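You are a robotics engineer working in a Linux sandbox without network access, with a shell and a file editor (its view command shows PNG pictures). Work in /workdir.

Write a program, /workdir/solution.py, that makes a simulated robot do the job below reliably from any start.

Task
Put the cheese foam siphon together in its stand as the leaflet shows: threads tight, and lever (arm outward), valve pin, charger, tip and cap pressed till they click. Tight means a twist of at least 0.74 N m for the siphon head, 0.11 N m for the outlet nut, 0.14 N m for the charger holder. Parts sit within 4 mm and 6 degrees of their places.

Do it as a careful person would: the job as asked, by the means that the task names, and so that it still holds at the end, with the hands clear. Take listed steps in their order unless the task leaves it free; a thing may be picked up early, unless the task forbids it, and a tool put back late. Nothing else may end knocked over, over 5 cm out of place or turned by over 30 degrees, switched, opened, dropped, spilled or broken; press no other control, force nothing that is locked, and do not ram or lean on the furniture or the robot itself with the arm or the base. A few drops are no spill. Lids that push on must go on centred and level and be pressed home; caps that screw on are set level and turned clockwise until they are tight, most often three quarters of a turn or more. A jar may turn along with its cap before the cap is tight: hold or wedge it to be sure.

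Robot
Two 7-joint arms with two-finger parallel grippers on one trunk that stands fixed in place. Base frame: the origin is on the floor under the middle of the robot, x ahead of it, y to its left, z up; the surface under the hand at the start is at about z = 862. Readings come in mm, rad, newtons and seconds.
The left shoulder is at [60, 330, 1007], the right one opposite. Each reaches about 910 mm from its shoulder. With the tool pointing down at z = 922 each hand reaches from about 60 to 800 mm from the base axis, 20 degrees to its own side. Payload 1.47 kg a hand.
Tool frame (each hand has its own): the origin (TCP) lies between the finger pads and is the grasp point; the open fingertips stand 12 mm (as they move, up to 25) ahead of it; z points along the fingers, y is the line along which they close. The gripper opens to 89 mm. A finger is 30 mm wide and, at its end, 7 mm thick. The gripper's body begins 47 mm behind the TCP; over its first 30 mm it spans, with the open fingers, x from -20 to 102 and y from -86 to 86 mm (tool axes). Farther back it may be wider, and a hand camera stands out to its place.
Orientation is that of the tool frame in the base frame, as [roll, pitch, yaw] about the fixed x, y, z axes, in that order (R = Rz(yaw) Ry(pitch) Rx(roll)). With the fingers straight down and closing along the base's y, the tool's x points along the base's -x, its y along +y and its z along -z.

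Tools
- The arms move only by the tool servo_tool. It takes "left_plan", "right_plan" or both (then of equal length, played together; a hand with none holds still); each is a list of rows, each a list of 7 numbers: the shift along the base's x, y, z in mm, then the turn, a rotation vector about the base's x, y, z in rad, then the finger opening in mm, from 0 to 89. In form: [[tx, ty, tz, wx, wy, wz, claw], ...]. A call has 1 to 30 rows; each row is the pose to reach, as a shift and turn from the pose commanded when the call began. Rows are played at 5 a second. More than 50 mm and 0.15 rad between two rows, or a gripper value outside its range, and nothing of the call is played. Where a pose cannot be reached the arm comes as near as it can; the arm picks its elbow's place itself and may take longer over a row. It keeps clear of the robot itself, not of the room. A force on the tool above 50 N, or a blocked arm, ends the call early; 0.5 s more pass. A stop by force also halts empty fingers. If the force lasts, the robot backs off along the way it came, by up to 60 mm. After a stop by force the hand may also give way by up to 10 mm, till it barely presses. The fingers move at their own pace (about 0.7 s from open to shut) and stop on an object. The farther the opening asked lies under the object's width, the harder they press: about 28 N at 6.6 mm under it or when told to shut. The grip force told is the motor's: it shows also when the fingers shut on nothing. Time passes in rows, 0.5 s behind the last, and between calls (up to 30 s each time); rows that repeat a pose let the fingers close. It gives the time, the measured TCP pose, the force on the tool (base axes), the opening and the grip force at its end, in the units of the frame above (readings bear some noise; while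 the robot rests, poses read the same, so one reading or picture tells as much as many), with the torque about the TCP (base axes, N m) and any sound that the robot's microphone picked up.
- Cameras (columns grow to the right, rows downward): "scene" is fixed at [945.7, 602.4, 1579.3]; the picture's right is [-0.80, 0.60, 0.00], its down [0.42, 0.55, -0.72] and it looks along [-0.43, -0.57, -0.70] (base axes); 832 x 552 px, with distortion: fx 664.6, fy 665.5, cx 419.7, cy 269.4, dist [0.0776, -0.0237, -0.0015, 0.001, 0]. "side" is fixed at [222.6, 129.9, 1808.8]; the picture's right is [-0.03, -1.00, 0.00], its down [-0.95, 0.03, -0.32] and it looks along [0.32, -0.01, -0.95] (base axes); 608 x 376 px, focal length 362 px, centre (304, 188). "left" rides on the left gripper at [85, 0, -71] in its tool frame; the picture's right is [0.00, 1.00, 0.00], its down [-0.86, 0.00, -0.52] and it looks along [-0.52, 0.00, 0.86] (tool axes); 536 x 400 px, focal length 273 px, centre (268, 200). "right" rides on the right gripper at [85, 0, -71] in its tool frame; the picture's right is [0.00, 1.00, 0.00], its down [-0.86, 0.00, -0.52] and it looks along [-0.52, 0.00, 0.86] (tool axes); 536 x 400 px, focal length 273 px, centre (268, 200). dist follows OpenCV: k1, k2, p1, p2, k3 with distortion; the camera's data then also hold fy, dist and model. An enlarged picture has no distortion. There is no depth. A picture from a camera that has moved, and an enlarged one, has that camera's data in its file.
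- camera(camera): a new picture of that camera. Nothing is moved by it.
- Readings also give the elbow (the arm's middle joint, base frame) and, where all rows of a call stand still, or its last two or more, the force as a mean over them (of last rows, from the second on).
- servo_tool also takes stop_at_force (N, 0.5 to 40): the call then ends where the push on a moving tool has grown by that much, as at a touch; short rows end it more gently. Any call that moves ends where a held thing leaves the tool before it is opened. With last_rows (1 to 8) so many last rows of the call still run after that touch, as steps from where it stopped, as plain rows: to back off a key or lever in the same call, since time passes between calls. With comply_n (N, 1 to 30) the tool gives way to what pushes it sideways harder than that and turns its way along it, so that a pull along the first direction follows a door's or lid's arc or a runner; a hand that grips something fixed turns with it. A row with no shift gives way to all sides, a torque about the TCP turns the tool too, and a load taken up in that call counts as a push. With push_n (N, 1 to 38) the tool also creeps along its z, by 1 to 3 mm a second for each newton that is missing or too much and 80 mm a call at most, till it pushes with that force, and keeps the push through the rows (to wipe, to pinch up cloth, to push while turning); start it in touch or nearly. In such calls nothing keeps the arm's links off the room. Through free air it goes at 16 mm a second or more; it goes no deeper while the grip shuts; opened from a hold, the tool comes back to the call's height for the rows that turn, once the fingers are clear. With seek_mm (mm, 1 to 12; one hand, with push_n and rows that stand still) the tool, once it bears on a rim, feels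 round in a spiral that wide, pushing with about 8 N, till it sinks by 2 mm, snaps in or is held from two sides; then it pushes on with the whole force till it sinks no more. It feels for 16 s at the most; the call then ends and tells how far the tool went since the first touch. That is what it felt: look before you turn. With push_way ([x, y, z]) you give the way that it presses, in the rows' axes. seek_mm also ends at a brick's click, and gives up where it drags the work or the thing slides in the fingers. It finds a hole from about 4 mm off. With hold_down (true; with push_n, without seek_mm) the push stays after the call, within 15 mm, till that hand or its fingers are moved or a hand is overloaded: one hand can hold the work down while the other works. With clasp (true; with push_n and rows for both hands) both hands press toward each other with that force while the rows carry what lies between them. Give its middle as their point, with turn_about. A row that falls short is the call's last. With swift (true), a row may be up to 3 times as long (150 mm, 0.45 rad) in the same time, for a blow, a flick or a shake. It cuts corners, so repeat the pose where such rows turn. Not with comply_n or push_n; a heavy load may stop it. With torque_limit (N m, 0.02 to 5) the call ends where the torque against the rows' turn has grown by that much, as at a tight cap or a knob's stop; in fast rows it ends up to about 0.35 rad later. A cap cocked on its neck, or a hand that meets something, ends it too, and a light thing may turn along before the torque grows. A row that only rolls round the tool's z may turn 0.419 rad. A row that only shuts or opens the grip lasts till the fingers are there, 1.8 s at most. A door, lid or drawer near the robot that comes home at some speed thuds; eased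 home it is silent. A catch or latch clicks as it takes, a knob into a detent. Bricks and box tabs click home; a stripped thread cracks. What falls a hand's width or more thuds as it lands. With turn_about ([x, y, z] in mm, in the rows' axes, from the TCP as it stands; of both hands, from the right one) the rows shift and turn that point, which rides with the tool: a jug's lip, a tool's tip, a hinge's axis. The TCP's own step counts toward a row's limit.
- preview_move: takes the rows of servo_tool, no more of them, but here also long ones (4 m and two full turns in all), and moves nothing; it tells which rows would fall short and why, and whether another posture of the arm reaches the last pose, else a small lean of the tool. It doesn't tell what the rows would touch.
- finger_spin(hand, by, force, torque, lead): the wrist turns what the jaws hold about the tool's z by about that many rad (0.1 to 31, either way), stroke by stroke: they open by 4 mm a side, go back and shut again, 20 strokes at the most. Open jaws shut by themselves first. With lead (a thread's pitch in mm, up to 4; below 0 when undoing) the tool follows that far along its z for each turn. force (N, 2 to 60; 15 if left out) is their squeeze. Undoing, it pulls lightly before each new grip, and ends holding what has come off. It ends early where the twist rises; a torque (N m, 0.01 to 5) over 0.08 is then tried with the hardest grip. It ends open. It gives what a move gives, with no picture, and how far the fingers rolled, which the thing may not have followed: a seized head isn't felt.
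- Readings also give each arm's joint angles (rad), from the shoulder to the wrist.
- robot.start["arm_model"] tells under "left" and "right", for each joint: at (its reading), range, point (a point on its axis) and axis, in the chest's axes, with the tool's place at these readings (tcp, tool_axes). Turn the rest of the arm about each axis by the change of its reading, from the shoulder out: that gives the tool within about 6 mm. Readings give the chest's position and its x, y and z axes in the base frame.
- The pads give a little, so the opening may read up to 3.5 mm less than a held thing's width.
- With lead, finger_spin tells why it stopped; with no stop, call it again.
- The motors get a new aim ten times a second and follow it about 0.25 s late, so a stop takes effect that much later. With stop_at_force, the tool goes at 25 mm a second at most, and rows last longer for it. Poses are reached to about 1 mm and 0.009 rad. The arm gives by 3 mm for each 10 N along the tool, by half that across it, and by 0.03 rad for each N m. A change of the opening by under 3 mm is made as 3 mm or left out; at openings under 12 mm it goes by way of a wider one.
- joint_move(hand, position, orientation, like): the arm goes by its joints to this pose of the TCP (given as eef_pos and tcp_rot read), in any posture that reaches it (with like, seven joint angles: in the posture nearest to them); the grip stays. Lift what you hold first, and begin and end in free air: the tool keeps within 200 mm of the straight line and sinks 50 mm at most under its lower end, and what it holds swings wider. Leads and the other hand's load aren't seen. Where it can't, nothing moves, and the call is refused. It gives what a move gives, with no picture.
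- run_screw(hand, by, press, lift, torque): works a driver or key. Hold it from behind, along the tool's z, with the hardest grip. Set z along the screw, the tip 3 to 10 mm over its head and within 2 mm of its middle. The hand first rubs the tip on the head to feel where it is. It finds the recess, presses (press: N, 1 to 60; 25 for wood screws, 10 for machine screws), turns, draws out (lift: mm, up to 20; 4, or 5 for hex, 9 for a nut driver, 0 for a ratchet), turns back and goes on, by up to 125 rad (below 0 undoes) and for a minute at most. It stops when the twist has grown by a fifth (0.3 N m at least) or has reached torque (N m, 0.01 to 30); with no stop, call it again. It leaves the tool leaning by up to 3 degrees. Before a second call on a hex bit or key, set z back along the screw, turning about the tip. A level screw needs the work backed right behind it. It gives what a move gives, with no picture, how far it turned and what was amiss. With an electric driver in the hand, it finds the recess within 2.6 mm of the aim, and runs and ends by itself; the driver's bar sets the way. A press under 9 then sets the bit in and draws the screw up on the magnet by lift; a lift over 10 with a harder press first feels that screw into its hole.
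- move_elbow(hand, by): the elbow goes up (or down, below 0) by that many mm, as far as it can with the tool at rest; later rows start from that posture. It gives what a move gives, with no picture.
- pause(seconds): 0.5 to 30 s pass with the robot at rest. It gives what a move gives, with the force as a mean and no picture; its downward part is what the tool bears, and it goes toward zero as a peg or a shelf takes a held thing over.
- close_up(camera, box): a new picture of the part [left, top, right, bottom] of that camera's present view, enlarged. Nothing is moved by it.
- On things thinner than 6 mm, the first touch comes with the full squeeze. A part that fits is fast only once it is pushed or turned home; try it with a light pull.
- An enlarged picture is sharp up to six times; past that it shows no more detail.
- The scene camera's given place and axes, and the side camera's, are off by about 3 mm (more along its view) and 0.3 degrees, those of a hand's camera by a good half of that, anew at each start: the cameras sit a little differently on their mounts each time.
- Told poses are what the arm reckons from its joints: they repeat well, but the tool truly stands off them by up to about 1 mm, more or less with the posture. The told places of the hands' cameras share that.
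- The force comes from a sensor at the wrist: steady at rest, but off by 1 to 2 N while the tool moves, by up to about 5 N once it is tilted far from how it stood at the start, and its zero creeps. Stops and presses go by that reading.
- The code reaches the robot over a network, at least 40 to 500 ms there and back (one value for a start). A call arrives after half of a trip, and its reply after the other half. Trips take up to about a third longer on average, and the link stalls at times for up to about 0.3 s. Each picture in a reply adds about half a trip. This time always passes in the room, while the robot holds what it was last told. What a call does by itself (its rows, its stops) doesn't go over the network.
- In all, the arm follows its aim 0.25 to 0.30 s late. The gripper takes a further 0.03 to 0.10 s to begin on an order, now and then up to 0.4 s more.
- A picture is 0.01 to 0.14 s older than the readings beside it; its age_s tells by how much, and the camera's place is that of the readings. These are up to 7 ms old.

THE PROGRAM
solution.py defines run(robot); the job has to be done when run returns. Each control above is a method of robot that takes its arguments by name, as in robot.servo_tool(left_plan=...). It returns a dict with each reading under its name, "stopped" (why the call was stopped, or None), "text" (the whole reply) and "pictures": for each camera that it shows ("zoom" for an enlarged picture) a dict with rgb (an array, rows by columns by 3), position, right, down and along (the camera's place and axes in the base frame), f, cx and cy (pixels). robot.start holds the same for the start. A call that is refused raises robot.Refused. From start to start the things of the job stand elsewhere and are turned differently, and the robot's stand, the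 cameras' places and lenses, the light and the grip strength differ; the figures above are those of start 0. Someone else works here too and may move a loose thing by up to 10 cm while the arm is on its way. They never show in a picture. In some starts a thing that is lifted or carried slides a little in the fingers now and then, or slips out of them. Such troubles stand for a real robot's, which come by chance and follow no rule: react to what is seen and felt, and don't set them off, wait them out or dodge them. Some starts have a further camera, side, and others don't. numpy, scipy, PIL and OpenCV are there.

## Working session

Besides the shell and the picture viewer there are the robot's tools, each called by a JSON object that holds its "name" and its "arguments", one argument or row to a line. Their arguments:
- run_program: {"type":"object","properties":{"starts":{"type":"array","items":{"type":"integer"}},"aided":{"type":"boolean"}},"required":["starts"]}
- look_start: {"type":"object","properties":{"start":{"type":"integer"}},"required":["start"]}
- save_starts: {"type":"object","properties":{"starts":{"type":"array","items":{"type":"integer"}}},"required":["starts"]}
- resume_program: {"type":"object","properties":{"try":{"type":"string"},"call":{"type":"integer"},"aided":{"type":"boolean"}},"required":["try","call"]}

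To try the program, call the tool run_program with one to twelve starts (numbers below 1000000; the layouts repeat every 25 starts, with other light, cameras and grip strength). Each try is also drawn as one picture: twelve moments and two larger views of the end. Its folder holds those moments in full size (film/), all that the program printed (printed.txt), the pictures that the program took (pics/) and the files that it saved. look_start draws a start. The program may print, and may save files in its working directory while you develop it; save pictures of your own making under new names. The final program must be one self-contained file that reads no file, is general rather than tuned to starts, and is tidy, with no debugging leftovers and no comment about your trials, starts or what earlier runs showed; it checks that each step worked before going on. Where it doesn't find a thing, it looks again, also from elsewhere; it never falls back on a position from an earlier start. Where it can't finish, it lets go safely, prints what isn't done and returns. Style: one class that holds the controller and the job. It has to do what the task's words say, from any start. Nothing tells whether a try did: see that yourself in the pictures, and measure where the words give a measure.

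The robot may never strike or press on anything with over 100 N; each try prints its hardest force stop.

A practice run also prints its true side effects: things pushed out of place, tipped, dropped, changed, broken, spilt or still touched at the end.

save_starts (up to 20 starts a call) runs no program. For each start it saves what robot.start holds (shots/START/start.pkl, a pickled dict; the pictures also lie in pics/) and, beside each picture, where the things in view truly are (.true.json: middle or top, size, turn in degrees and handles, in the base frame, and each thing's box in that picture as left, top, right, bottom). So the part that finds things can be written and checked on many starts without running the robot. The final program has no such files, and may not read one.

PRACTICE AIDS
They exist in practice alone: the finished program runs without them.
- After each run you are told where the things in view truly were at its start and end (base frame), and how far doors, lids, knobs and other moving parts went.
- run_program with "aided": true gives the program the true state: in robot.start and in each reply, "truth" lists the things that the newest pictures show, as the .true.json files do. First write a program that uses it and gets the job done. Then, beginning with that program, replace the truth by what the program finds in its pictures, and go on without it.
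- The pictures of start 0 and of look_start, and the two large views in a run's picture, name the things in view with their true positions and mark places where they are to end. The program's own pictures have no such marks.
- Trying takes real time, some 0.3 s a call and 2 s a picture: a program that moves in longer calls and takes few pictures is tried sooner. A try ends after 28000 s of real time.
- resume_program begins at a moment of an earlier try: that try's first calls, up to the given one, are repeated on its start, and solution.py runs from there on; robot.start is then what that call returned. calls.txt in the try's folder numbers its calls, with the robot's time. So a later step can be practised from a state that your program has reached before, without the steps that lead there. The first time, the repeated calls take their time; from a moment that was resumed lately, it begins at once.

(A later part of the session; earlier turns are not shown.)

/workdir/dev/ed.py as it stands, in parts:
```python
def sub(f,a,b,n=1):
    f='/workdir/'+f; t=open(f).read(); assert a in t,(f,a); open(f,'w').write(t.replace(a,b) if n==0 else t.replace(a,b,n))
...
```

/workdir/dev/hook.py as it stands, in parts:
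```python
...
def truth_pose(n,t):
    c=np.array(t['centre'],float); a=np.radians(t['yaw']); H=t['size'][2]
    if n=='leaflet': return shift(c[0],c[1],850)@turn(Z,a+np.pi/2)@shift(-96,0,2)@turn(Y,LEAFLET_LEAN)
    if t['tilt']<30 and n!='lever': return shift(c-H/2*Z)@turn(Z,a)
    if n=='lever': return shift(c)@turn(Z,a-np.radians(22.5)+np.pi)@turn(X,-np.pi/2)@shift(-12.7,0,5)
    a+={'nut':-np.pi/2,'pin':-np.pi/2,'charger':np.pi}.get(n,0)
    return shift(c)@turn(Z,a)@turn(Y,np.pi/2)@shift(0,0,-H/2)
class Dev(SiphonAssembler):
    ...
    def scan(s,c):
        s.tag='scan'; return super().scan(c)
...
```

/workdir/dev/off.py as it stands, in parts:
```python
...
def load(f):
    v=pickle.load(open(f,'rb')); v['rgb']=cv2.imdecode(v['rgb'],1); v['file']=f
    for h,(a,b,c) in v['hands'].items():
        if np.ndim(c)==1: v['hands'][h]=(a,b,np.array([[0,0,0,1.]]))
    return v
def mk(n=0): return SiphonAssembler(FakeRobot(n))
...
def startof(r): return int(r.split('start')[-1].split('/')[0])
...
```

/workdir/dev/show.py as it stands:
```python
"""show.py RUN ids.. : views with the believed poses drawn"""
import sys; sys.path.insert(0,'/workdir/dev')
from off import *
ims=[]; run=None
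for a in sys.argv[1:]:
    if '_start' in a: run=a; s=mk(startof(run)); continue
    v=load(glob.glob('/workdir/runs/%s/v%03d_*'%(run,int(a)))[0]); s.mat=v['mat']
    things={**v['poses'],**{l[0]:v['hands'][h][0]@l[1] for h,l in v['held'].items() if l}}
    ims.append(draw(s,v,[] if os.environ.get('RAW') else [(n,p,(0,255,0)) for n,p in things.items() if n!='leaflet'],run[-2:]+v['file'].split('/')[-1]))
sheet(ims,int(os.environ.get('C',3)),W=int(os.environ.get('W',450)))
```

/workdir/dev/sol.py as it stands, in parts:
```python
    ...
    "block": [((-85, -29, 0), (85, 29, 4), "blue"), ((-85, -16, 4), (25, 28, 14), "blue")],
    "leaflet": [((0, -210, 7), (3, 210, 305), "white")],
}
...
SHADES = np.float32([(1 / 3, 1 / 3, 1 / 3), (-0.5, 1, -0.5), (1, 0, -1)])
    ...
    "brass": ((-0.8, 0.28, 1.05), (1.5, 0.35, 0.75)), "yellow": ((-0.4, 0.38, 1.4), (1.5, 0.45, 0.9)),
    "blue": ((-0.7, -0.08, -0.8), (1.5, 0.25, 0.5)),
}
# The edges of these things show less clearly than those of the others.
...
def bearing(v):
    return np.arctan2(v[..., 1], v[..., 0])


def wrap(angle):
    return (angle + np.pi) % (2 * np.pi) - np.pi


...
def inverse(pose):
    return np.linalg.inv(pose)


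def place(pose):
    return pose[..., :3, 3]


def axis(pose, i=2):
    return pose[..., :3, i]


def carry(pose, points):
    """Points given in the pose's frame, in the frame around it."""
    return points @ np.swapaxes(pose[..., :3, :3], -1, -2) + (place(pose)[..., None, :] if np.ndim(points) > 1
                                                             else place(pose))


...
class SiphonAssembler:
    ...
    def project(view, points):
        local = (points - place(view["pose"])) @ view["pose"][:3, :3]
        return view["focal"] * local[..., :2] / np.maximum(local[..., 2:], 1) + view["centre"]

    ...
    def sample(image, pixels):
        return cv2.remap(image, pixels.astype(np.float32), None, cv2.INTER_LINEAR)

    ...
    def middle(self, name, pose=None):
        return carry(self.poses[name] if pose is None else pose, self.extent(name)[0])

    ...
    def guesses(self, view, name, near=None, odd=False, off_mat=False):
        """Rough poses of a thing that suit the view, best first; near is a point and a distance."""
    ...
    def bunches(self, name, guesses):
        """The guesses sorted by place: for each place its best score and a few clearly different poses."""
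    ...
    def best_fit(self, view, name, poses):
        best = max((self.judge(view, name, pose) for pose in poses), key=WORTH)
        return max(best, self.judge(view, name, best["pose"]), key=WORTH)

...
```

View /workdir/tmp/m.jpg

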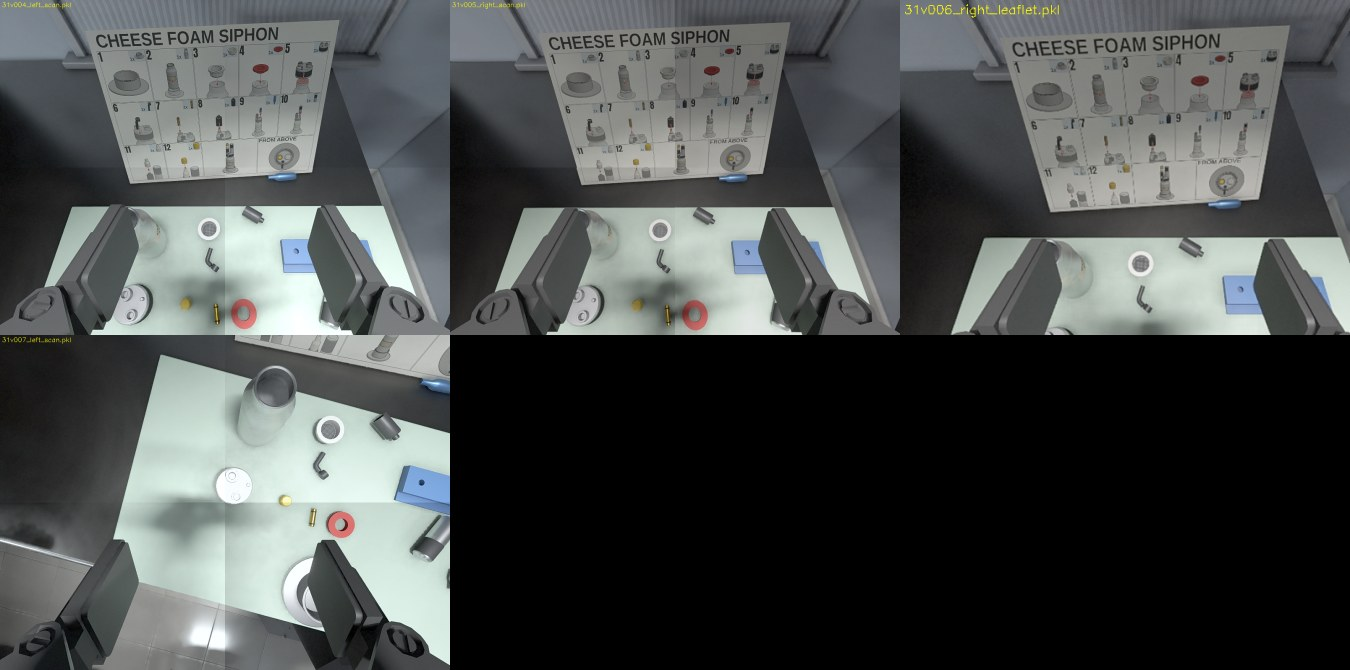

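```bash
cd /workdir && cat > tmp/lf.py <<'E'
import sys; sys.path.insert(0,'dev')
from off import *
for r in sorted(glob.glob('runs/01[89]_start*')):
    f=sorted(glob.glob(r+'/v004*scan.pkl'))
    if not f: continue
    v=load(f[0]); s=mk(startof(r)); s.mat=v['mat']
    v2=load(sorted(glob.glob(r+'/v01[0-9]*.pkl'))[0]); s.mat_colour=v2['mat_colour']
    p=truth_pose('leaflet',v['truth']['leaflet'])
    pts=carry(p,np.array([(0,y,z) for y in range(-170,171,20) for z in range(40,260,20)],float))
    c=s.sample(v['rgb'].astype(np.float32),s.project(v,pts)[None])[0]/s.mat_colour[v['camera']]
    sh=np.median(np.log(c+0.08)@SHADES.T,0)
    t=time.time(); g=s.guesses(v,'leaflet')
    b=s.bunches('leaflet',g)
    best=s.best_fit(v,'leaflet',b[0][1][:5]) if b else None
    print(r[-7:],sh.round(2),'rel yaw %.2f'%wrap(bearing(axis(p,1))-bearing(axis(s.mat,1))),carry(inverse(s.mat),place(p)).round(),[round(x[0],2) for x in b],best and (round(best['worth'],2),(s.middle('leaflet',best['pose'])-s.middle('leaflet',p)).round()),'%.1fs'%(time.time()-t))
E
python3 tmp/lf.py
```

```text
start26 [ 0.22 -0.08  0.09] rel yaw -0.10 [237. -55. -10.] [np.float64(0.79), np.float64(0.26), np.float64(0.19)] (np.float64(1.39), array([-6.,  3., -1.])) 0.9s
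start29 [ 0.38 -0.1   0.08] rel yaw -0.02 [215.  -7. -10.] [np.float64(0.75), np.float64(0.22), np.float64(0.18)] (np.float64(1.37), array([-8., -2.,  0.])) 1.0s
start34 [ 0.31 -0.08  0.09] rel yaw -0.10 [229.  17. -10.] [np.float64(0.59), np.float64(0.24), np.float64(0.21)] (np.float64(1.45), array([ 2., 10., -7.])) 0.9s
start35 [ 0.23 -0.09  0.08] rel yaw -0.07 [234. -16. -10.] [np.float64(0.7), np.float64(0.23), np.float64(0.22)] (np.float64(1.33), array([-8.,  3., -3.])) 0.9s
start27 [-0.   -0.08  0.07] rel yaw 0.10 [240. -17. -10.] [np.float64(0.66), np.float64(0.21), np.float64(0.2)] (np.float64(1.14), array([-5.,  2.,  1.])) 0.9s
start30 [ 0.14 -0.08  0.07] rel yaw -0.19 [261.  15. -10.] [np.float64(0.72), np.float64(0.24), np.float64(0.18)] (np.float64(1.39), array([0., 4., 2.])) 0.8s
start31 [-0.37 -0.03  0.08] rel yaw 0.07 [259.   5. -10.] [] None 0.2s
start33 [ 0.04 -0.07  0.1 ] rel yaw 0.03 [260.  39. -10.] [np.float64(0.7), np.float64(0.23), np.float64(0.21)] (np.float64(1.42), array([-5., -2., -3.])) 0.8s
start34 [ 0.31 -0.08  0.09] rel yaw -0.10 [229.  17. -10.] [np.float64(0.6), np.float64(0.25), np.float64(0.2)] (np.float64(1.44), array([ 3., 11., -7.])) 0.9s
start35 [ 0.24 -0.09  0.08] rel yaw -0.07 [234. -16. -10.] [np.float64(0.7), np.float64(0.24), np.float64(0.22)] (np.float64(1.31), array([-8.,  1., -3.])) 0.9s
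start38 [ 0.29 -0.09  0.09] rel yaw 0.10 [236.  32. -10.] [np.float64(0.67), np.float64(0.23), np.float64(0.19)] (np.float64(1.21), array([-3.,  3.,  3.])) 0.9s
start39 [ 0.08 -0.08  0.08] rel yaw 0.12 [247.  -9. -10.] [np.float64(0.77), np.float64(0.23), np.float64(0.2)] (np.float64(1.4), array([-5.,  3., -1.])) 0.9s
start40 [ 0.25 -0.08  0.08] rel yaw 0.14 [243. -17. -10.] [np.float64(0.71), np.float64(0.23), np.float64(0.22)] (np.float64(1.34), array([-5., -1.,  1.])) 0.9s
start42 [-0.06 -0.07  0.08] rel yaw -0.16 [254. -27. -10.] [np.float64(0.7), np.float64(0.24)] (np.float64(1.33), array([1., 6., 0.])) 0.9s
start43 [-0.15 -0.07  0.07] rel yaw -0.02 [221. -68. -10.] [np.float64(0.56), np.float64(0.22), np.float64(0.18)] (np.float64(1.16), array([-7., -0., -1.])) 0.9s
start44 [ 0.12 -0.07  0.11] rel yaw 0.19 [256. -41. -10.] [np.float64(0.6), np.float64(0.2), np.float64(0.17)] (np.float64(1.41), array([-2.,  2.,  3.])) 0.9s
```

```bash
cd /workdir && cat dev/ed.py && python3 - <<'E'
import sys; sys.path.insert(0,'dev')
from ed import *
sub('0_head','''(3, 210, 305), "white")],''','''(3, 210, 305), "paper")],''')
sub('0_head','''    "blue": ((-0.7, -0.08, -0.8), (1.5, 0.25, 0.5)),
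''','''    "blue": ((-0.7, -0.08, -0.8), (1.5, 0.25, 0.5)), "paper": ((0.2, -0.07, 0.08), (1.2, 0.1, 0.25)),
''')
E
dev/mk e7 && python3 tmp/lf.py | sed 's/np.float64//g' | cut -c1-170
```

```text
def sub(f,a,b,n=1):
    f='/workdir/'+f; t=open(f).read(); assert a in t,(f,a); open(f,'w').write(t.replace(a,b) if n==0 else t.replace(a,b,n))
def cut(f,start,end,new):
    f='/workdir/'+f; t=open(f).read(); i=t.index(start); j=t.index(end,i+1) if end else len(t); open(f,'w').write(t[:i]+new+t[j:])
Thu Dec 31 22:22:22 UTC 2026
start26 [ 0.22 -0.08  0.09] rel yaw -0.10 [237. -55. -10.] [(0.79), (0.26), (0.19)] ((1.39), array([-6.,  3., -1.])) 0.9s
start29 [ 0.38 -0.1   0.08] rel yaw -0.02 [215.  -7. -10.] [(0.75), (0.22), (0.18)] ((1.37), array([-8., -2.,  0.])) 0.9s
start34 [ 0.31 -0.08  0.09] rel yaw -0.10 [229.  17. -10.] [(0.59), (0.24), (0.21)] ((1.45), array([ 2., 10., -7.])) 0.9s
start35 [ 0.23 -0.09  0.08] rel yaw -0.07 [234. -16. -10.] [(0.7), (0.23), (0.22)] ((1.33), array([-8.,  3., -3.])) 0.9s
start27 [-0.   -0.08  0.07] rel yaw 0.10 [240. -17. -10.] [(0.66), (0.21), (0.2)] ((1.14), array([-5.,  2.,  1.])) 0.8s
start30 [ 0.14 -0.08  0.07] rel yaw -0.19 [261.  15. -10.] [(0.72), (0.24), (0.18)] ((1.39), array([0., 4., 2.])) 0.8s
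start31 [-0.37 -0.03  0.08] rel yaw 0.07 [259.   5. -10.] [] None 0.2s
start33 [ 0.04 -0.07  0.1 ] rel yaw 0.03 [260.  39. -10.] [(0.7), (0.23), (0.21)] ((1.42), array([-5., -2., -3.])) 0.8s
start34 [ 0.31 -0.08  0.09] rel yaw -0.10 [229.  17. -10.] [(0.6), (0.25), (0.2)] ((1.44), array([ 3., 11., -7.])) 0.9s
start35 [ 0.24 -0.09  0.08] rel yaw -0.07 [234. -16. -10.] [(0.7), (0.24), (0.22)] ((1.31), array([-8.,  1., -3.])) 0.9s
start38 [ 0.29 -0.09  0.09] rel yaw 0.10 [236.  32. -10.] [(0.67), (0.23), (0.19)] ((1.21), array([-3.,  3.,  3.])) 0.9s
start39 [ 0.08 -0.08  0.08] rel yaw 0.12 [247.  -9. -10.] [(0.77), (0.23), (0.2)] ((1.4), array([-5.,  3., -1.])) 0.8s
start40 [ 0.25 -0.08  0.08] rel yaw 0.14 [243. -17. -10.] [(0.71), (0.23), (0.22)] ((1.34), array([-5., -1.,  1.])) 0.8s
start42 [-0.06 -0.07  0.08] rel yaw -0.16 [254. -27. -10.] [(0.7), (0.24)] ((1.33), array([1., 6., 0.])) 0.8s
start43 [-0.15 -0.07  0.07] rel yaw -0.02 [221. -68. -10.] [(0.56), (0.22), (0.18)] ((1.16), array([-7., -0., -1.])) 0.8s
start44 [ 0.12 -0.07  0.11] rel yaw 0.19 [256. -41. -10.] [(0.6), (0.2), (0.17)] ((1.41), array([-2.,  2.,  3.])) 0.8sTraceback (most recent call last):
  File "<stdin>", line 3, in <module>
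  File "/workdir/dev/ed.py", line 2, in sub
    f='/workdir/'+f; t=open(f).read(); assert a in t,(f,a); open(f,'w').write(t.replace(a,b) if n==0 else t.replace(a,b,n))
                       ~~~~^^^
FileNotFoundError: [Errno 2] No such file or directory: '/workdir/0_head'
```

```bash
cd /workdir && python3 - <<'E'
import sys; sys.path.insert(0,'dev')
from ed import *
sub('src/0_head.py','''(3, 210, 305), "white")],''','''(3, 210, 305), "paper")],''')
sub('src/0_head.py','''    "blue": ((-0.7, -0.08, -0.8), (1.5, 0.25, 0.5)),
''','''    "blue": ((-0.7, -0.08, -0.8), (1.5, 0.25, 0.5)), "paper": ((0.2, -0.07, 0.08), (1.2, 0.1, 0.25)),
''')
E
dev/mk e7 && python3 tmp/lf.py | sed 's/np.float64//g' | cut -c1-8,58-170
```

```text
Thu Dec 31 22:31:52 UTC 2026
start26 ] [(0.68), (0.25), (0.18), (0.16)] ((1.39), array([-6.,  3., -1.])) 1.0s
start29 ] [(0.59), (0.21), (0.18), (0.15)] ((1.37), array([-8., -2.,  0.])) 0.9s
start34 ] [(0.47), (0.21), (0.2), (0.17)] ((1.45), array([ 2., 10., -7.])) 0.9s
start35 ] [(0.52), (0.21), (0.19)] ((1.31), array([-8., -0., -3.])) 0.9s
start27  [(0.57), (0.21), (0.19), (0.18)] ((1.27), array([-5.,  6.,  2.])) 0.9s
start30 ] [(0.56), (0.21), (0.17)] ((1.39), array([0., 4., 2.])) 0.8s
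start31  [(0.69), (0.22), (0.18), (0.17)] ((1.32), array([-2., -1., -1.])) 0.8s
start33  [(0.64), (0.21), (0.21)] ((1.42), array([-5., -2., -3.])) 0.9s
start34 ] [(0.48), (0.22), (0.19), (0.17)] ((1.44), array([ 3., 11., -7.])) 0.9s
start35 ] [(0.53), (0.21), (0.19)] ((1.31), array([-8.,  1., -3.])) 0.9s
start38  [(0.5), (0.19), (0.18)] ((1.21), array([-3.,  3.,  3.])) 0.9s
start39  [(0.66), (0.21), (0.19), (0.17)] ((1.4), array([-5.,  3., -1.])) 0.9s
start40  [(0.55), (0.21), (0.19), (0.17)] ((1.34), array([-5., -1.,  1.])) 0.9s
start42 ] [(0.65), (0.24), (0.2)] ((1.33), array([1., 6., 0.])) 0.9s
start43 ] [(0.56), (0.24), (0.2), (0.17)] ((1.28), array([-7., -1., -0.])) 0.9s
start44  [(0.58), (0.2), (0.17), (0.16)] ((1.41), array([-2.,  2.,  3.])) 0.9s
```

```bash
cd /workdir && grep -n "=====" runs/019_start34/printed.txt | cut -c1-60; a=$(grep "===== lever" runs/019_start34/printed.txt | awk '{print $4}'); b=$(grep "===== pin" runs/019_start34/printed.txt | awk '{print $4}'); dev/span 019_start34 $((b-45)) $b 150
```

```text
118:===== bottle call 101 real 602
161:===== sieve call 138 real 681
199:===== gasket call 170 real 748
237:===== head call 202 real 832
332:===== lever call 290 real 1189
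381:===== pin call 333 real 1306
421:===== nut call 367 real 1398
507:===== charger call 445 real 1704
549:===== holder call 481 real 1796
626:===== tip call 550 real 2097
671:===== cap call 589 real 2218
 measure head [63, 64] score 0.56 part moved [ 0.23 2.18 -0.02] [-0. -0. 0.] siphon moved [ 0.82 2.28 -0.43] [-0.] offset [ 0.3 0.2 -0.42] [ 0. 0. -0.] err [0.8 2.1 0. ] tilt 0/0 err [1. 2.2 0.1] tilt 0/0 [0.53 0.59] [0.55 0.64]
 > sits head True
 truth head [476.0, -142.0, 1025.0] yaw 84.0 tilt 0 [1003.0, 1047.0]
 > install head True
===== lever call 290 real 1189
 > plan_pick lever (1.52, 'right', 4896, 16)
#292 pick<fetch r 0,0,0 r0.00 c24 -> 366.9,-497.9,1157.3 F -0.2,-0.2,0.1 w24.1 g0 (1s)
#293 pick<fetch r jm [ 463. -248. 943.]
 seen lever v65 worth 0.60 score 0.49 shown 0.79 [ 449. -267.9 867.3] err [ 1.1 0.8 -0.7] tilt 93/93
#295 pick<fetch r 0.4,2.9,-29.8 r0.01 c24 -> 463.8,-244.9,912.6 F -0.1,-0.5,0.2 w24.1 g0 (3s)
 seen lever v66 worth 0.52 score 0.48 shown 0.64 [ 448. -268.6 865.8] err [ 0.1 0.1 -2.2] tilt 91/93
#297 pick<fetch r -1.1,-0.4,-5.1 r0.01 c24 -> 462.6,-245.3,908.1 F -0.3,-0.4,0.3 w24.1 g0 (2s)
#298 pick<fetch r 0.1,0,-17.6 r0.01 c24 stop=6 -> 462,-245.5,890.1 F -0.2,0,0.3 w24.1 g0 (1s)
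#299 pick<fetch r 0.6,0.2,-2.6 r0.01 c24 stop=5 -> 463.2,-244.9,887.9 F -0.2,-0.3,0.3 w24.1 g0 (1s)
#300 pick<fetch r 0,0,0 r0.00 c0 -> 463.2,-245,887.8 F -0.1,-0.1,0.2 w8.5 g28 (2s)
#301 pick<fetch r 0,0,60 r0.00 c0 -> 462.4,-245.2,947.7 F 0,-0.1,0.2 w8.5 g28 (2s)
 > pick lever True
 > fetch lever right
#302 line_up<set_in r jm [ 409. -208. 1182.]
#303 line_up<set_in r jm [ 523. -168. 1057.]
#304 steer<line_up r 0.3,1.2,-28 r0.00 c0 stop=5 -> 523.1,-167.1,1030.1 F 2.1,0.9,0.3 w8.5 g28 (3s)
 measure lever [67, 68, 69] score 0.59 part moved [0.2 2.35 1.46] [-0.03 0.01 0.02] siphon moved [-0.6 -0.43 0.7 ] [-0.01] offset [ -1.05 -4.07 -19.66] [ 0.03 -0.02 -0.03] err [ 0.2 1.9 -0.4] tilt 2/1 err [0.4 2. 0.3] tilt 0/0 [0.36 0.61 0.57] [0.53 0.67 0.55]
#312 steer<line_up r -1.4,-4.1,-10 r0.04 c0 stop=5 -> 522.1,-171.6,1019.3 F 2.1,0.8,0.2 w8.5 g28 (3s)
 > line_up lever True
#313 steer<lower r -0.8,0.6,-10.3 r0.00 c0 stop=4 -> 521,-170.6,1010 F 2.2,0.9,2.8 w8.5 g28 (6s)
 > lower lever True
 truth lever [508.0, -148.0, 1032.0] yaw 84.0 tilt 1 [1016.0, 1048.0]
#315 let_go<set_in r 0,0,0 r0.00 c20 -> 520.6,-170.7,1009.5 F 3.3,0.2,0.6 w19.2 g0 (3s)
#316 let_go<set_in r -11.2,-43.4,-3.4 r0.00 c20 -> 509.3,-213.9,1005.9 F 2.1,0.5,0.2 w19.2 g0 (3s)
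 > set_in lever True
#318 press<fasten r 0,0,0 r0.00 c0 -> 509.5,-213.8,1005.9 F 1.9,0.6,0.3 w0 g20 (1s)
#319 press<fasten r jm [ 443. -141. 1182.]
#320 press<fasten r jm [ 497. -145. 1115.] DEV 0.26
#322 press<fasten r -0.6,-1.1,-36.2 r0.00 c0 stop=5 -> 496.6,-146.5,1079 F -0.2,-0.2,0 w0 g21 (2s)
#323 press<fasten r -0.1,0.3,-11.3 r0.01 c0 stop=4 -> 496.7,-146.3,1070.7 F -0.4,-0.4,0.6 w0 g22 (5s) touch
#324 press<fasten r 0,0,0 r0.00 c0 push=14 -> 498,-146,1070.3 F -1.3,-1.4,14.2 w0 g22 (6s)
#325 press<fasten r 0,0,0 r0.00 c0 push=26 -> 499.2,-145.5,1069.2 F -1.8,-2.4,26.3 w0 g22 (6s) heard: snap
#326 press<fasten r 0,0,60.4 r0.00 c0 -> 496.1,-146.4,1111.1 F -0.3,-0.3,-0.2 w0 g20 (3s)
 > press lever True
 truth lever [507.0, -155.0, 1031.0] yaw 56.0 tilt 0 [1016.0, 1046.0]
 measure lever [71, 72] score 0.34 part moved [ 1.25 1.91 -0.62] [ 0. -0. 0.05] siphon moved [ 1.24 1.28 -0.56] [-0.] offset [ 0. -0.08 0.12] [-0.01 -0. -0.05] err [ 3. 9.6 -1.5] tilt 0/0 err [ 1.1 2.8 -0.3] tilt 0/0 [0.64 0.63] [0.34 0.34]
 > sits lever True
 truth lever [507.0, -155.0, 1031.0] yaw 56.0 tilt 0 [1016.0, 1046.0]
 > install lever True
===== pin call 333 real 1306
 > plan_pick pin (1.52, 'right', 594, 16)
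```

```bash
cd /workdir && for r in 019_start39 019_start42; do echo == $r; grep -n -B9 -A3 "pick holder False" runs/$r/printed.txt | grep -v "jm \[" | tr -s ' ' | cut -c1-235 | tail -26; grep "plan_pick holder" runs/$r/printed.txt | tail -4; done
```

```text
== 019_start39
525- seen holder v102 worth 0.84 score 0.50 shown 1.00 [ 483.9 -301.5 876.5] err [ 0.9 -1.5 1.5] tilt 90/90
526-#474 t1090 pick<fetch r -8.3,-0.3,-27.8 r0.00 c43 -> 514.8,-287.8,914.3 F 0.5,-0.7,0.8 M 0.1,0.03,-0.06 w43.8 g0 (1s)
527- seen holder v103 worth 0.85 score 0.55 shown 1.00 [ 484.3 -301.2 876.6] err [ 1.3 -1.2 1.6] tilt 90/90
528-#476 t1092 pick<fetch r -0.8,1.1,-6.2 r0.00 c43 -> 514.7,-286.1,907.2 F 0.6,-0.8,0.5 M 0.1,0.06,-0.06 w43.8 g0 (1s)
529-#477 t1094 pick<fetch r -5.9,-0.8,-15.3 r0.00 c43 stop=6 -> 508.2,-286.9,891.9 F 0.5,-0.8,0.3 M 0.12,0.06,-0.08 w43.8 g0 (2s)
530-#478 t1095 pick<fetch r -0.3,-0.1,-2.9 r0.01 c43 stop=5 -> 508.2,-286.9,889.5 F 0.6,-0.8,0.4 M 0.1,0.07,-0.07 w43.8 g0 (1s)
531-#479 t1097 pick<fetch r 0,0,0 r0.00 c0 -> 509.9,-290.1,889.9 F 3.2,-4.8,0.9 M 0,-0.14,-0.08 w26.9 g28 (2s)
532-#480 t1099 pick<fetch r 6.2,0.3,59.7 r0.00 c0 -> 514.2,-287,948.7 F 0.2,-0.7,0.5 M 0.1,0,-0.07 w0 g21 (3s) stopped in row 4 (right hand): the held thing left the tool; the commanded pose is now the measured one
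533: > pick holder False FAILED 
535-#486 t1108 overlook<survey r 0,0,0 r0.00 c89 -> 514.2,-286.9,948.7 F 0.3,-0.9,0.4 M 0.12,0.04,-0.07 w88.9 g0 (2s)
  > plan_pick holder (np.float64(1.3870340791997062), 'right', np.int64(523), 16)  
  > plan_pick holder (np.float64(0.8269003999443818), 'right', np.int64(955), 16)  
  > plan_pick holder (np.float64(0.8607038545730716), 'right', np.int64(955), 16)  
== 019_start42
589- seen holder v102 worth 0.99 score 0.54 shown 1.00 [386.1 26.2 876.2] err [ 2.1 -1.8 1.2] tilt 90/90
590-#515 t846 pick<fetch l 0.4,-2.8,-29.7 r0.00 c43 -> 404.9,24.3,916 F 0.3,-0.1,0.3 M 0.03,0.05,-0.02 w42.8 g0 (1s)
591- seen holder v103 worth 0.87 score 0.56 shown 1.00 [386.2 26.2 875.9] err [ 2.2 -1.8 0.9] tilt 90/90
592-#517 t847 pick<fetch l -0.5,-1.5,-5 r0.01 c43 -> 404.3,22,911.2 F 0.6,-0.2,0.2 M 0.03,0.09,-0.02 w42.8 g0 (1s)
593-#518 t848 pick<fetch l -1.4,-1.8,-16.9 r0.00 c43 stop=6 -> 402.9,20.9,893.5 F 0.4,-0.3,0.2 M 0.05,0.07,-0.02 w42.8 g0 (2s)
594-#519 t849 pick<fetch l -0.3,-1.1,-2.1 r0.00 c43 stop=5 -> 403,19.6,891.9 F 0.4,-0.2,0.3 M 0.05,0.06,-0.02 w42.8 g0 (1s)
595-#520 t851 pick<fetch l 0,0,0 r0.00 c0 -> 402.5,19.6,892.1 F 0.7,0.1,0.4 M 0.06,0.12,-0.03 w26.9 g28 (2s)
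596-#521 t852 pick<fetch l 1.8,3,59.9 r0.00 c0 -> 404.4,22.7,952.1 F 0.4,0,-0.2 M -0.01,0.06,-0.02 w0 g17 (3s) stopped in row 4 (left hand): the held thing left the tool; the commanded pose is now the measured one
597: > pick holder False FAILED 
598-#522 t854 overlook<survey l 0,0,0 r0.00 c89 -> 404.3,22.6,952 F 0.3,0,-0.1 M -0.01,0.05,-0.01 w88.8 g0 (2s)
--
612- seen holder v108 worth 0.84 score 0.55 shown 1.00 [387.8 20.2 875.8] err [ 1.8 -1.8 0.8] tilt 89/89
613-#542 t876 pick<fetch l -1,-5.1,-29.4 r0.00 c43 -> 406.7,22.4,916.3 F 0,-0.3,0.1 M 0.03,0.04,0 w43.3 g0 (1s)
614- seen holder v109 worth 0.92 score 0.59 shown 1.00 [387.5 20.2 875.7] err [ 1.5 -1.8 0.7] tilt 89/89
615-#544 t878 pick<fetch l -0.5,-0.8,-5.2 r0.00 c43 -> 406.5,21.3,910.9 F 0.2,-0.2,0.2 M 0.03,0.04,-0.01 w43.3 g0 (1s)
616-#545 t879 pick<fetch l -1.1,-2.6,-16.6 r0.01 c43 stop=6 -> 404.1,19.3,894.2 F 0.3,-0.2,0.3 M 0.05,0.04,-0.01 w43.3 g0 (1s)
617-#546 t880 pick<fetch l 1.1,-1.1,-2.8 r0.00 c43 stop=5 -> 406.1,17.5,891.6 F 0.2,-0.1,0.3 M 0.02,0.02,-0.01 w43.3 g0 (1s)
618-#547 t881 pick<fetch l 0,0,0 r0.00 c0 -> 406,17.5,891.5 F 0.2,-0.2,0.2 M 0.02,0.02,-0.01 w26.9 g28 (2s)
619-#548 t883 pick<fetch l 0.9,3.4,59.9 r0.00 c0 -> 407.7,21.3,951.3 F 0.3,-0.1,0.3 M 0.02,0.05,-0.02 w0 g17 (2s) stopped in row 4 (left hand): the held thing left the tool; the commanded pose is now the measured one
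620: > pick holder False FAILED 
621-#549 t884 overlook<survey l 0,0,0 r0.00 c89 -> 407.5,21.2,950.9 F 0.2,-0.1,0 M 0.01,0.03,-0.01 w88.8 g0 (2s)
  > plan_pick holder (np.float64(2.5778128998876495), 'right', np.int64(4824), 16)  
  > plan_pick holder (np.float64(0.7069493952051114), 'left', np.int64(521), 16)  
  > plan_pick holder (np.float64(0.6863628651450853), 'left', np.int64(521), 16)  
  > plan_pick holder (np.float64(0.7762893756665152), 'left', np.int64(521), 16)  
```

```bash
cd /workdir && grep -n "lever" runs/019_start44/printed.txt | tr -s ' ' | cut -c1-170 | tail -32
```

```text
18: seen lever v20 worth 1.03 score 0.74 shown 1.00 [ 372.1 -229.2 866.2] err [ 3.2 0.2 -3.9] tilt 86/86
43: > plan_pick lever (np.float64(5.118021414687238), 'right', np.int64(630), 16) 
279:===== lever call 247 real 1097
280: > plan_pick lever (inf, None, None, None) 
281:~~~~~ lever call 247 real 1097
282: > plan_pick lever (np.float64(4.972113588436609), 'right', np.int64(4788), 16) 
285: seen lever v61 worth 0.85 score 0.68 shown 0.86 [ 372.9 -229.5 870.3] err [ 3.9 -0.2 0.3] tilt 86/86
287: NOT seen lever v64 worth 0.24 score 0.19 shown 0.56 [ 369.9 -226. 866.3] err [ 0.4 5.1 -3.7] tilt 93/86
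288: > pick lever False FAILED 
293: NOT seen lever v70 worth 1.02 score 0.73 shown 1.00 [ 372.6 -228.8 868.7] err [ 3.6 0.6 -1.4] tilt 86/86
296: seen lever v71 worth 0.93 score 0.67 shown 1.00 [ 372.3 -229.2 869.7] err [ 3.4 0.1 -0.3] tilt 87/86
297: > examine lever True 
299: > plan_pick lever (np.float64(4.42135209741477), 'right', np.int64(4752), 16) 
302: seen lever v72 worth 0.83 score 0.63 shown 0.81 [ 372.6 -229.9 870.8] err [ 3.7 -0.5 0.8] tilt 86/86
304: seen lever v73 worth 0.67 score 0.49 shown 0.61 [ 373.1 -230.4 876.4] err [ 4.1 -1. 6.9] tilt 112/86
305: > pick lever False FAILED 
306: > plan_pick lever (np.float64(4.38771456421781), 'right', np.int64(5113), 16) 
309: seen lever v74 worth 0.80 score 0.58 shown 0.85 [ 371.9 -228.9 869. ] err [ 2.9 0.4 -1. ] tilt 86/86
310: > pick lever False FAILED 
311: > plan_pick lever (np.float64(4.580399040427903), 'right', np.int64(4788), 16) 
314: seen lever v75 worth 0.78 score 0.63 shown 0.83 [ 372.5 -229.6 870.6] err [ 3.6 -0.2 0.6] tilt 86/86
316: seen lever v76 worth 0.60 score 0.49 shown 0.58 [ 373.9 -230.9 872.9] err [ 5. -1.5 2.9] tilt 88/86
322: > pick lever False FAILED 
323: > relay lever False FAILED 
324: > fetch lever None FAILED 
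325: > install lever False FAILED 
327:Not fitted: lever, pin, nut, charger, holder, tip, cap
333: truth lever [370.0, -230.0, 870.0] yaw 45.0 tilt 86 [860.0, 881.0]
```

```bash
cd /workdir && cat > dev/picks.py <<'E'
# picks.py PART [glob]: closing and lifting readings of each pick, and how far the part had slid when measured
import sys,re,glob
part=sys.argv[1]
for r in sorted(glob.glob('/workdir/runs/%s_start*'%(sys.argv[2] if len(sys.argv)>2 else '01[7-9]'))):
    L=open(r+'/printed.txt').read().split('\n'); idx=None
    for i,l in enumerate(L):
        m=re.search(r'plan_pick %s .*int64\((\d+)\)'%part,l)
        if m: idx=int(m[1])
        if re.search('> pick %s '%part,l):
            w=[re.search(r'F (\S+) M (\S+) (w\S+ g\S+)',x) for x in L[i-2:i]]
            nx=next((re.search(r'part moved (\[.*?\]) (\[.*?\])',x) for x in L[i:i+25] if 'measure '+part in x),None)
            print(r[-11:],'h%d p%d s%d sh%d sp%d'%(idx//5400,idx%5400//360-7,idx%360//72-2,idx%72//36,idx%36),l.split()[3],*[x and x[3]+' F'+x[1] for x in w],nx and re.sub(' +',' ',nx[1]+nx[2]))
E
python3 dev/picks.py holder
```

```text
017_start34 h1 p-6 s0 sh0 sp18 True w25.6 g28 F-0.6,-0.9,0.4 w25.6 g28 F-0.3,-0.9,-0.5 None
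017_start34 h1 p-6 s0 sh0 sp18 True w26.8 g28 F0,-0.8,0.7 w26.8 g28 F-0.2,-0.9,-0.2 None
018_start26 h0 p7 s-1 sh0 sp1 True w26.4 g28 F0.1,-0.9,1.5 w26.4 g28 F0.2,-0.7,0.3 [ 0.71 0.92 -1.23][0.01 0.01 0.01]
018_start29 h0 p-6 s0 sh0 sp17 True w26.4 g27 F-0.3,0,0 w26.4 g28 F-0.2,0,-0.7 [ 0.02 -0.46 0.59][ 0. -0. 0.]
019_start27 h0 p6 s0 sh0 sp35 True w26.4 g28 F-0.3,-0.3,0.2 w26.4 g28 F-0.2,-0.3,-0.6 [-0.79 -1.68 -1.4 ][-0.01 -0. 0.01]
019_start31 h0 p6 s0 sh0 sp0 True w26.9 g28 F-0.3,0.5,-0.5 w26.9 g28 F-0.3,0.3,-1.2 [ 0.19 -0.72 1.9 ][-0. 0.01 0.01]
019_start34 h0 p-6 s0 sh0 sp18 True w26.8 g28 F-1.1,-0.8,0.6 w26.8 g28 F-0.5,-0.9,-0.3 [-1.16 -1.8 0.37][ 0. 0. -0.]
019_start38 h0 p-6 s0 sh0 sp18 True w26.8 g28 F-0.3,0,1.1 w26.8 g28 F-0.1,0.2,0.3 [0.79 0.8 2.21][ 0.01 -0. -0.01]
019_start39 h0 p-5 s1 sh0 sp19 False w26.9 g28 F3.2,-4.8,0.9 w0 g21 F0.2,-0.7,0.5 None
019_start39 h0 p-5 s1 sh0 sp19 True w26.9 g27 F2.8,-6.1,2 w26.9 g28 F0.7,-0.8,-0.1 [ 3.09 -4.47 -0.78][-0. -0.01 -0.01]
019_start42 h0 p6 s0 sh0 sp0 True w26.9 g28 F-0.2,-0.1,0.1 w26.9 g28 F-0.1,0,-1.3 None
019_start42 h0 p-6 s0 sh0 sp17 False w26.9 g28 F0.7,0.1,0.4 w0 g17 F0.4,0,-0.2 None
019_start42 h0 p-6 s0 sh0 sp17 False w26.9 g28 F0.2,-0.2,0.2 w0 g17 F0.3,-0.1,0.3 None
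019_start42 h0 p-6 s0 sh0 sp17 True w26.9 g28 F-0.8,0.1,2.9 w26.9 g28 F0,-0.2,-0.5 [ 0.81 0.16 -1.95][0. 0.01 0. ]
```

```bash
cd /workdir && python3 dev/show.py 019_start44 71 72 73 74 75 76
```

```text
(no output)
```

View /workdir/tmp/m.jpg

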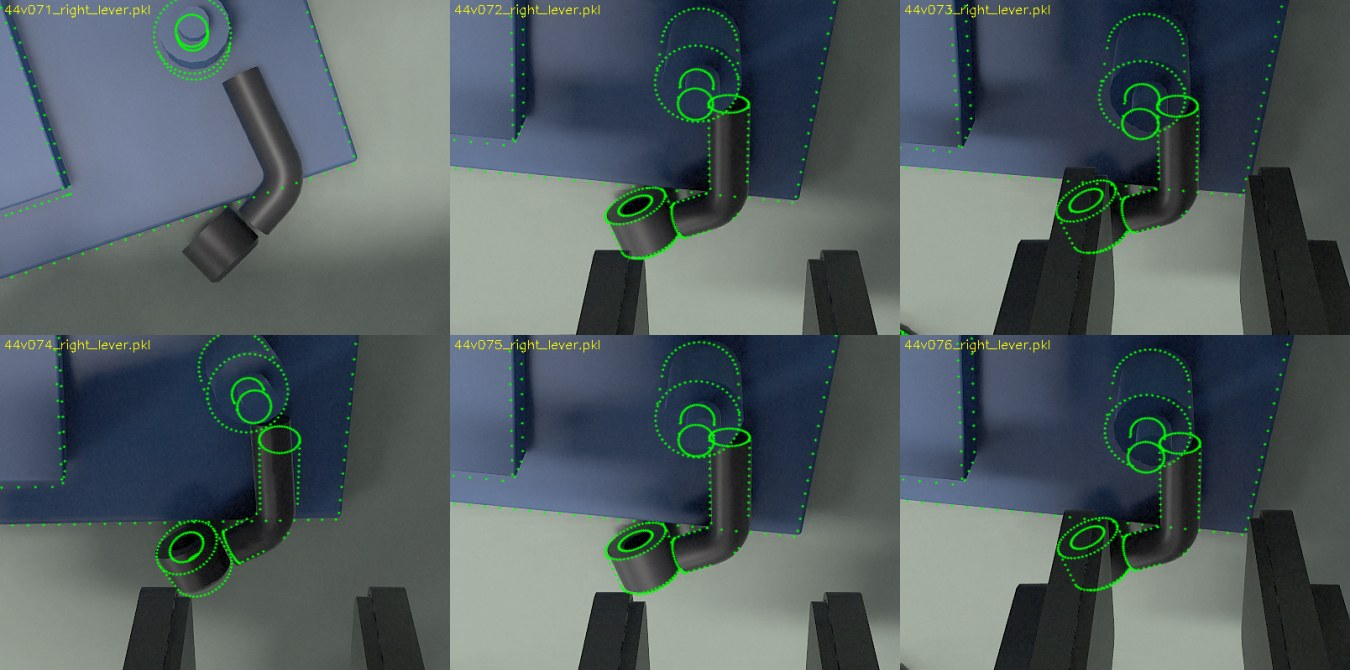

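```bash
cd /workdir; cat runs/01[89]_*/printed.txt | grep -oE "> (lower|line_up|pick|press|screw|sits) [a-z]* ?(True|False|None|0)" | sort | uniq -c | awk '{printf "%s %s %s=%s; ",$3,$4,$5,$1}'; echo; grep -h -B6 -A1 "lower tip False" runs/01[89]_*/printed.txt | grep -v "jm \[" | tr -s ' ' | sed 's/ M [^ ]*//' | cut -c1-250 | head -24
```

```text
line_up bottle True=12; line_up cap True=8; line_up charger True=9; line_up gasket True=17; line_up head True=11; line_up holder True=8; line_up lever True=9; line_up nut True=9; line_up pin True=9; line_up sieve True=12; line_up tip True=13; lower bottle True=12; lower cap True=8; lower charger True=9; lower gasket False=6; lower gasket True=11; lower head True=11; lower holder True=8; lower lever True=9; lower nut True=9; lower pin True=9; lower sieve True=12; lower tip False=5; lower tip True=8; pick bottle True=12; pick cap True=8; pick charger False=1; pick charger True=12; pick gasket True=12; pick head True=11; pick holder False=3; pick holder True=9; pick lever False=13; pick lever True=10; pick nut False=2; pick nut True=10; pick pin False=1; pick pin True=10; pick sieve True=12; pick stand True=9; pick tip False=2; pick tip True=9; press cap True=8; press charger False=6; press charger True=5; press lever True=9; press pin True=3; screw head True=11; screw holder True=8; screw nut True=9; sits bottle True=12; sits cap True=8; sits charger True=14; sits gasket True=11; sits head True=11; sits holder True=8; sits lever True=9; sits nut True=9; sits pin True=9; sits sieve True=12; sits tip True=8; 
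 measure tip [123, 124, 125] score 0.56 part moved [-0.23 -0.8 -1.66] [-0. -0. 0.] siphon moved [ 0.25 0.08 -0.28] [-0.] offset [ 0.44 0.66 -18.77] [-0.01 0. 0. ] err [-0.5 -0.8 -0.2] tilt 0/0 err [-1.1 -0.9 0.5] tilt 1/0 [0.52 0.53 0.59] [0.44 0.85 
#593 t1057 steer<line_up l 0.5,0.7,-7.9 r0.01 c0 stop=5 -> 395.7,-14.1,1097 F 0.4,0.8,0.9 w18.8 g28 (7s)
 > line_up tip True 
#594 t1060 steer<lower l -0.7,-0.4,-10.3 r0.01 c0 stop=4 -> 395.1,-15.1,1092.2 F 0.5,0.7,1.7 w18.8 g28 (6s) stopped in row 8 (left hand): touch
 > lower tip False FAILED 
 truth tip [392.0, -34.0, 1094.0] yaw 79.0 tilt 0 [1078.0, 1111.0]
--
 measure tip [127, 128, 129] score 0.51 part moved [ 0.35 -1.51 1.76] [-0. 0.01 0. ] siphon moved [ 0.39 0.14 -0.21] [-0.] offset [ 0.4 1.37 -22.01] [ 0. -0.01 0. ] err [-0. -1.5 -0.4] tilt 0/0 err [ 0.2 -1.2 0.1] tilt 0/0 [0.38 0.45 0.57] [0.48 0.8 
#573 t1084 steer<line_up r 0.3,1.3,-11 r0.01 c0 stop=5 -> 473.5,-22.5,1092.7 F -0.6,0.2,-0.2 w18.9 g28 (10s) stops so far: 1, the hardest at 50 N
 > line_up tip True 
#574 t1086 steer<lower r -0.1,0.3,-9.6 r0.01 c0 stop=4 -> 473.9,-21.5,1088.7 F -0.6,0.1,0.6 w18.9 g28 (8s) stops so far: 1, the hardest at 50 N stopped in row 6 (right hand): touch
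 > lower tip False FAILED 
 truth tip [460.0, -7.0, 1094.0] yaw -47.0 tilt 1 [1078.0, 1111.0]
--
 measure tip [118, 119, 120] score 0.40 part moved [1.36 0.14 0.58] [-0.06 0.06 0. ] siphon moved [-0.3 0.02 0.05] [-0.] offset [ -0.64 0.77 -20.42] [ 0.06 -0.06 0. ] err [-0.1 -1.1 0.4] tilt 5/5 err [ 0.2 -1.2 0.6] tilt 0/0 [0.33 0.38 0.43] [0.45 0.
#586 t1323 steer<line_up l -1.7,-0.2,-8.1 r0.08 c0 stop=5 -> 509,-7,1100.9 F 0.3,-0.1,-0.1 w18.9 g28 (10s)
 > line_up tip True 
#587 t1325 steer<lower l 0.3,-0.3,-10.3 r0.01 c0 stop=4 -> 509,-7.3,1095.6 F 0.6,-0.4,-0.1 w18.9 g28 (9s) stopped in row 7 (left hand): touch
 > lower tip False FAILED 
 truth tip [498.0, -18.0, 1094.0] yaw 43.0 tilt 1 [1077.0, 1110.0]
--
 measure tip [124, 125, 126] score 0.54 part moved [ 0.32 -1.83 0.94] [-0.05 -0.01 0. ] siphon moved [ 0.9 -0.76 0.15] [0.] offset [ -0.38 1.2 -21.17] [ 0.05 0.01 -0. ] err [ 1. -1.8 0.8] tilt 3/3 err [ 0.8 -1.4 1.1] tilt 0/0 [0.51 0.56 0.52] [0.58 0
#662 t1063 steer<line_up r -0.2,0.4,-11 r0.05 c0 stop=5 -> 442.4,-110.9,1099.1 F -0.5,0.2,-0.5 w18.9 g28 (6s)
 > line_up tip True 
```

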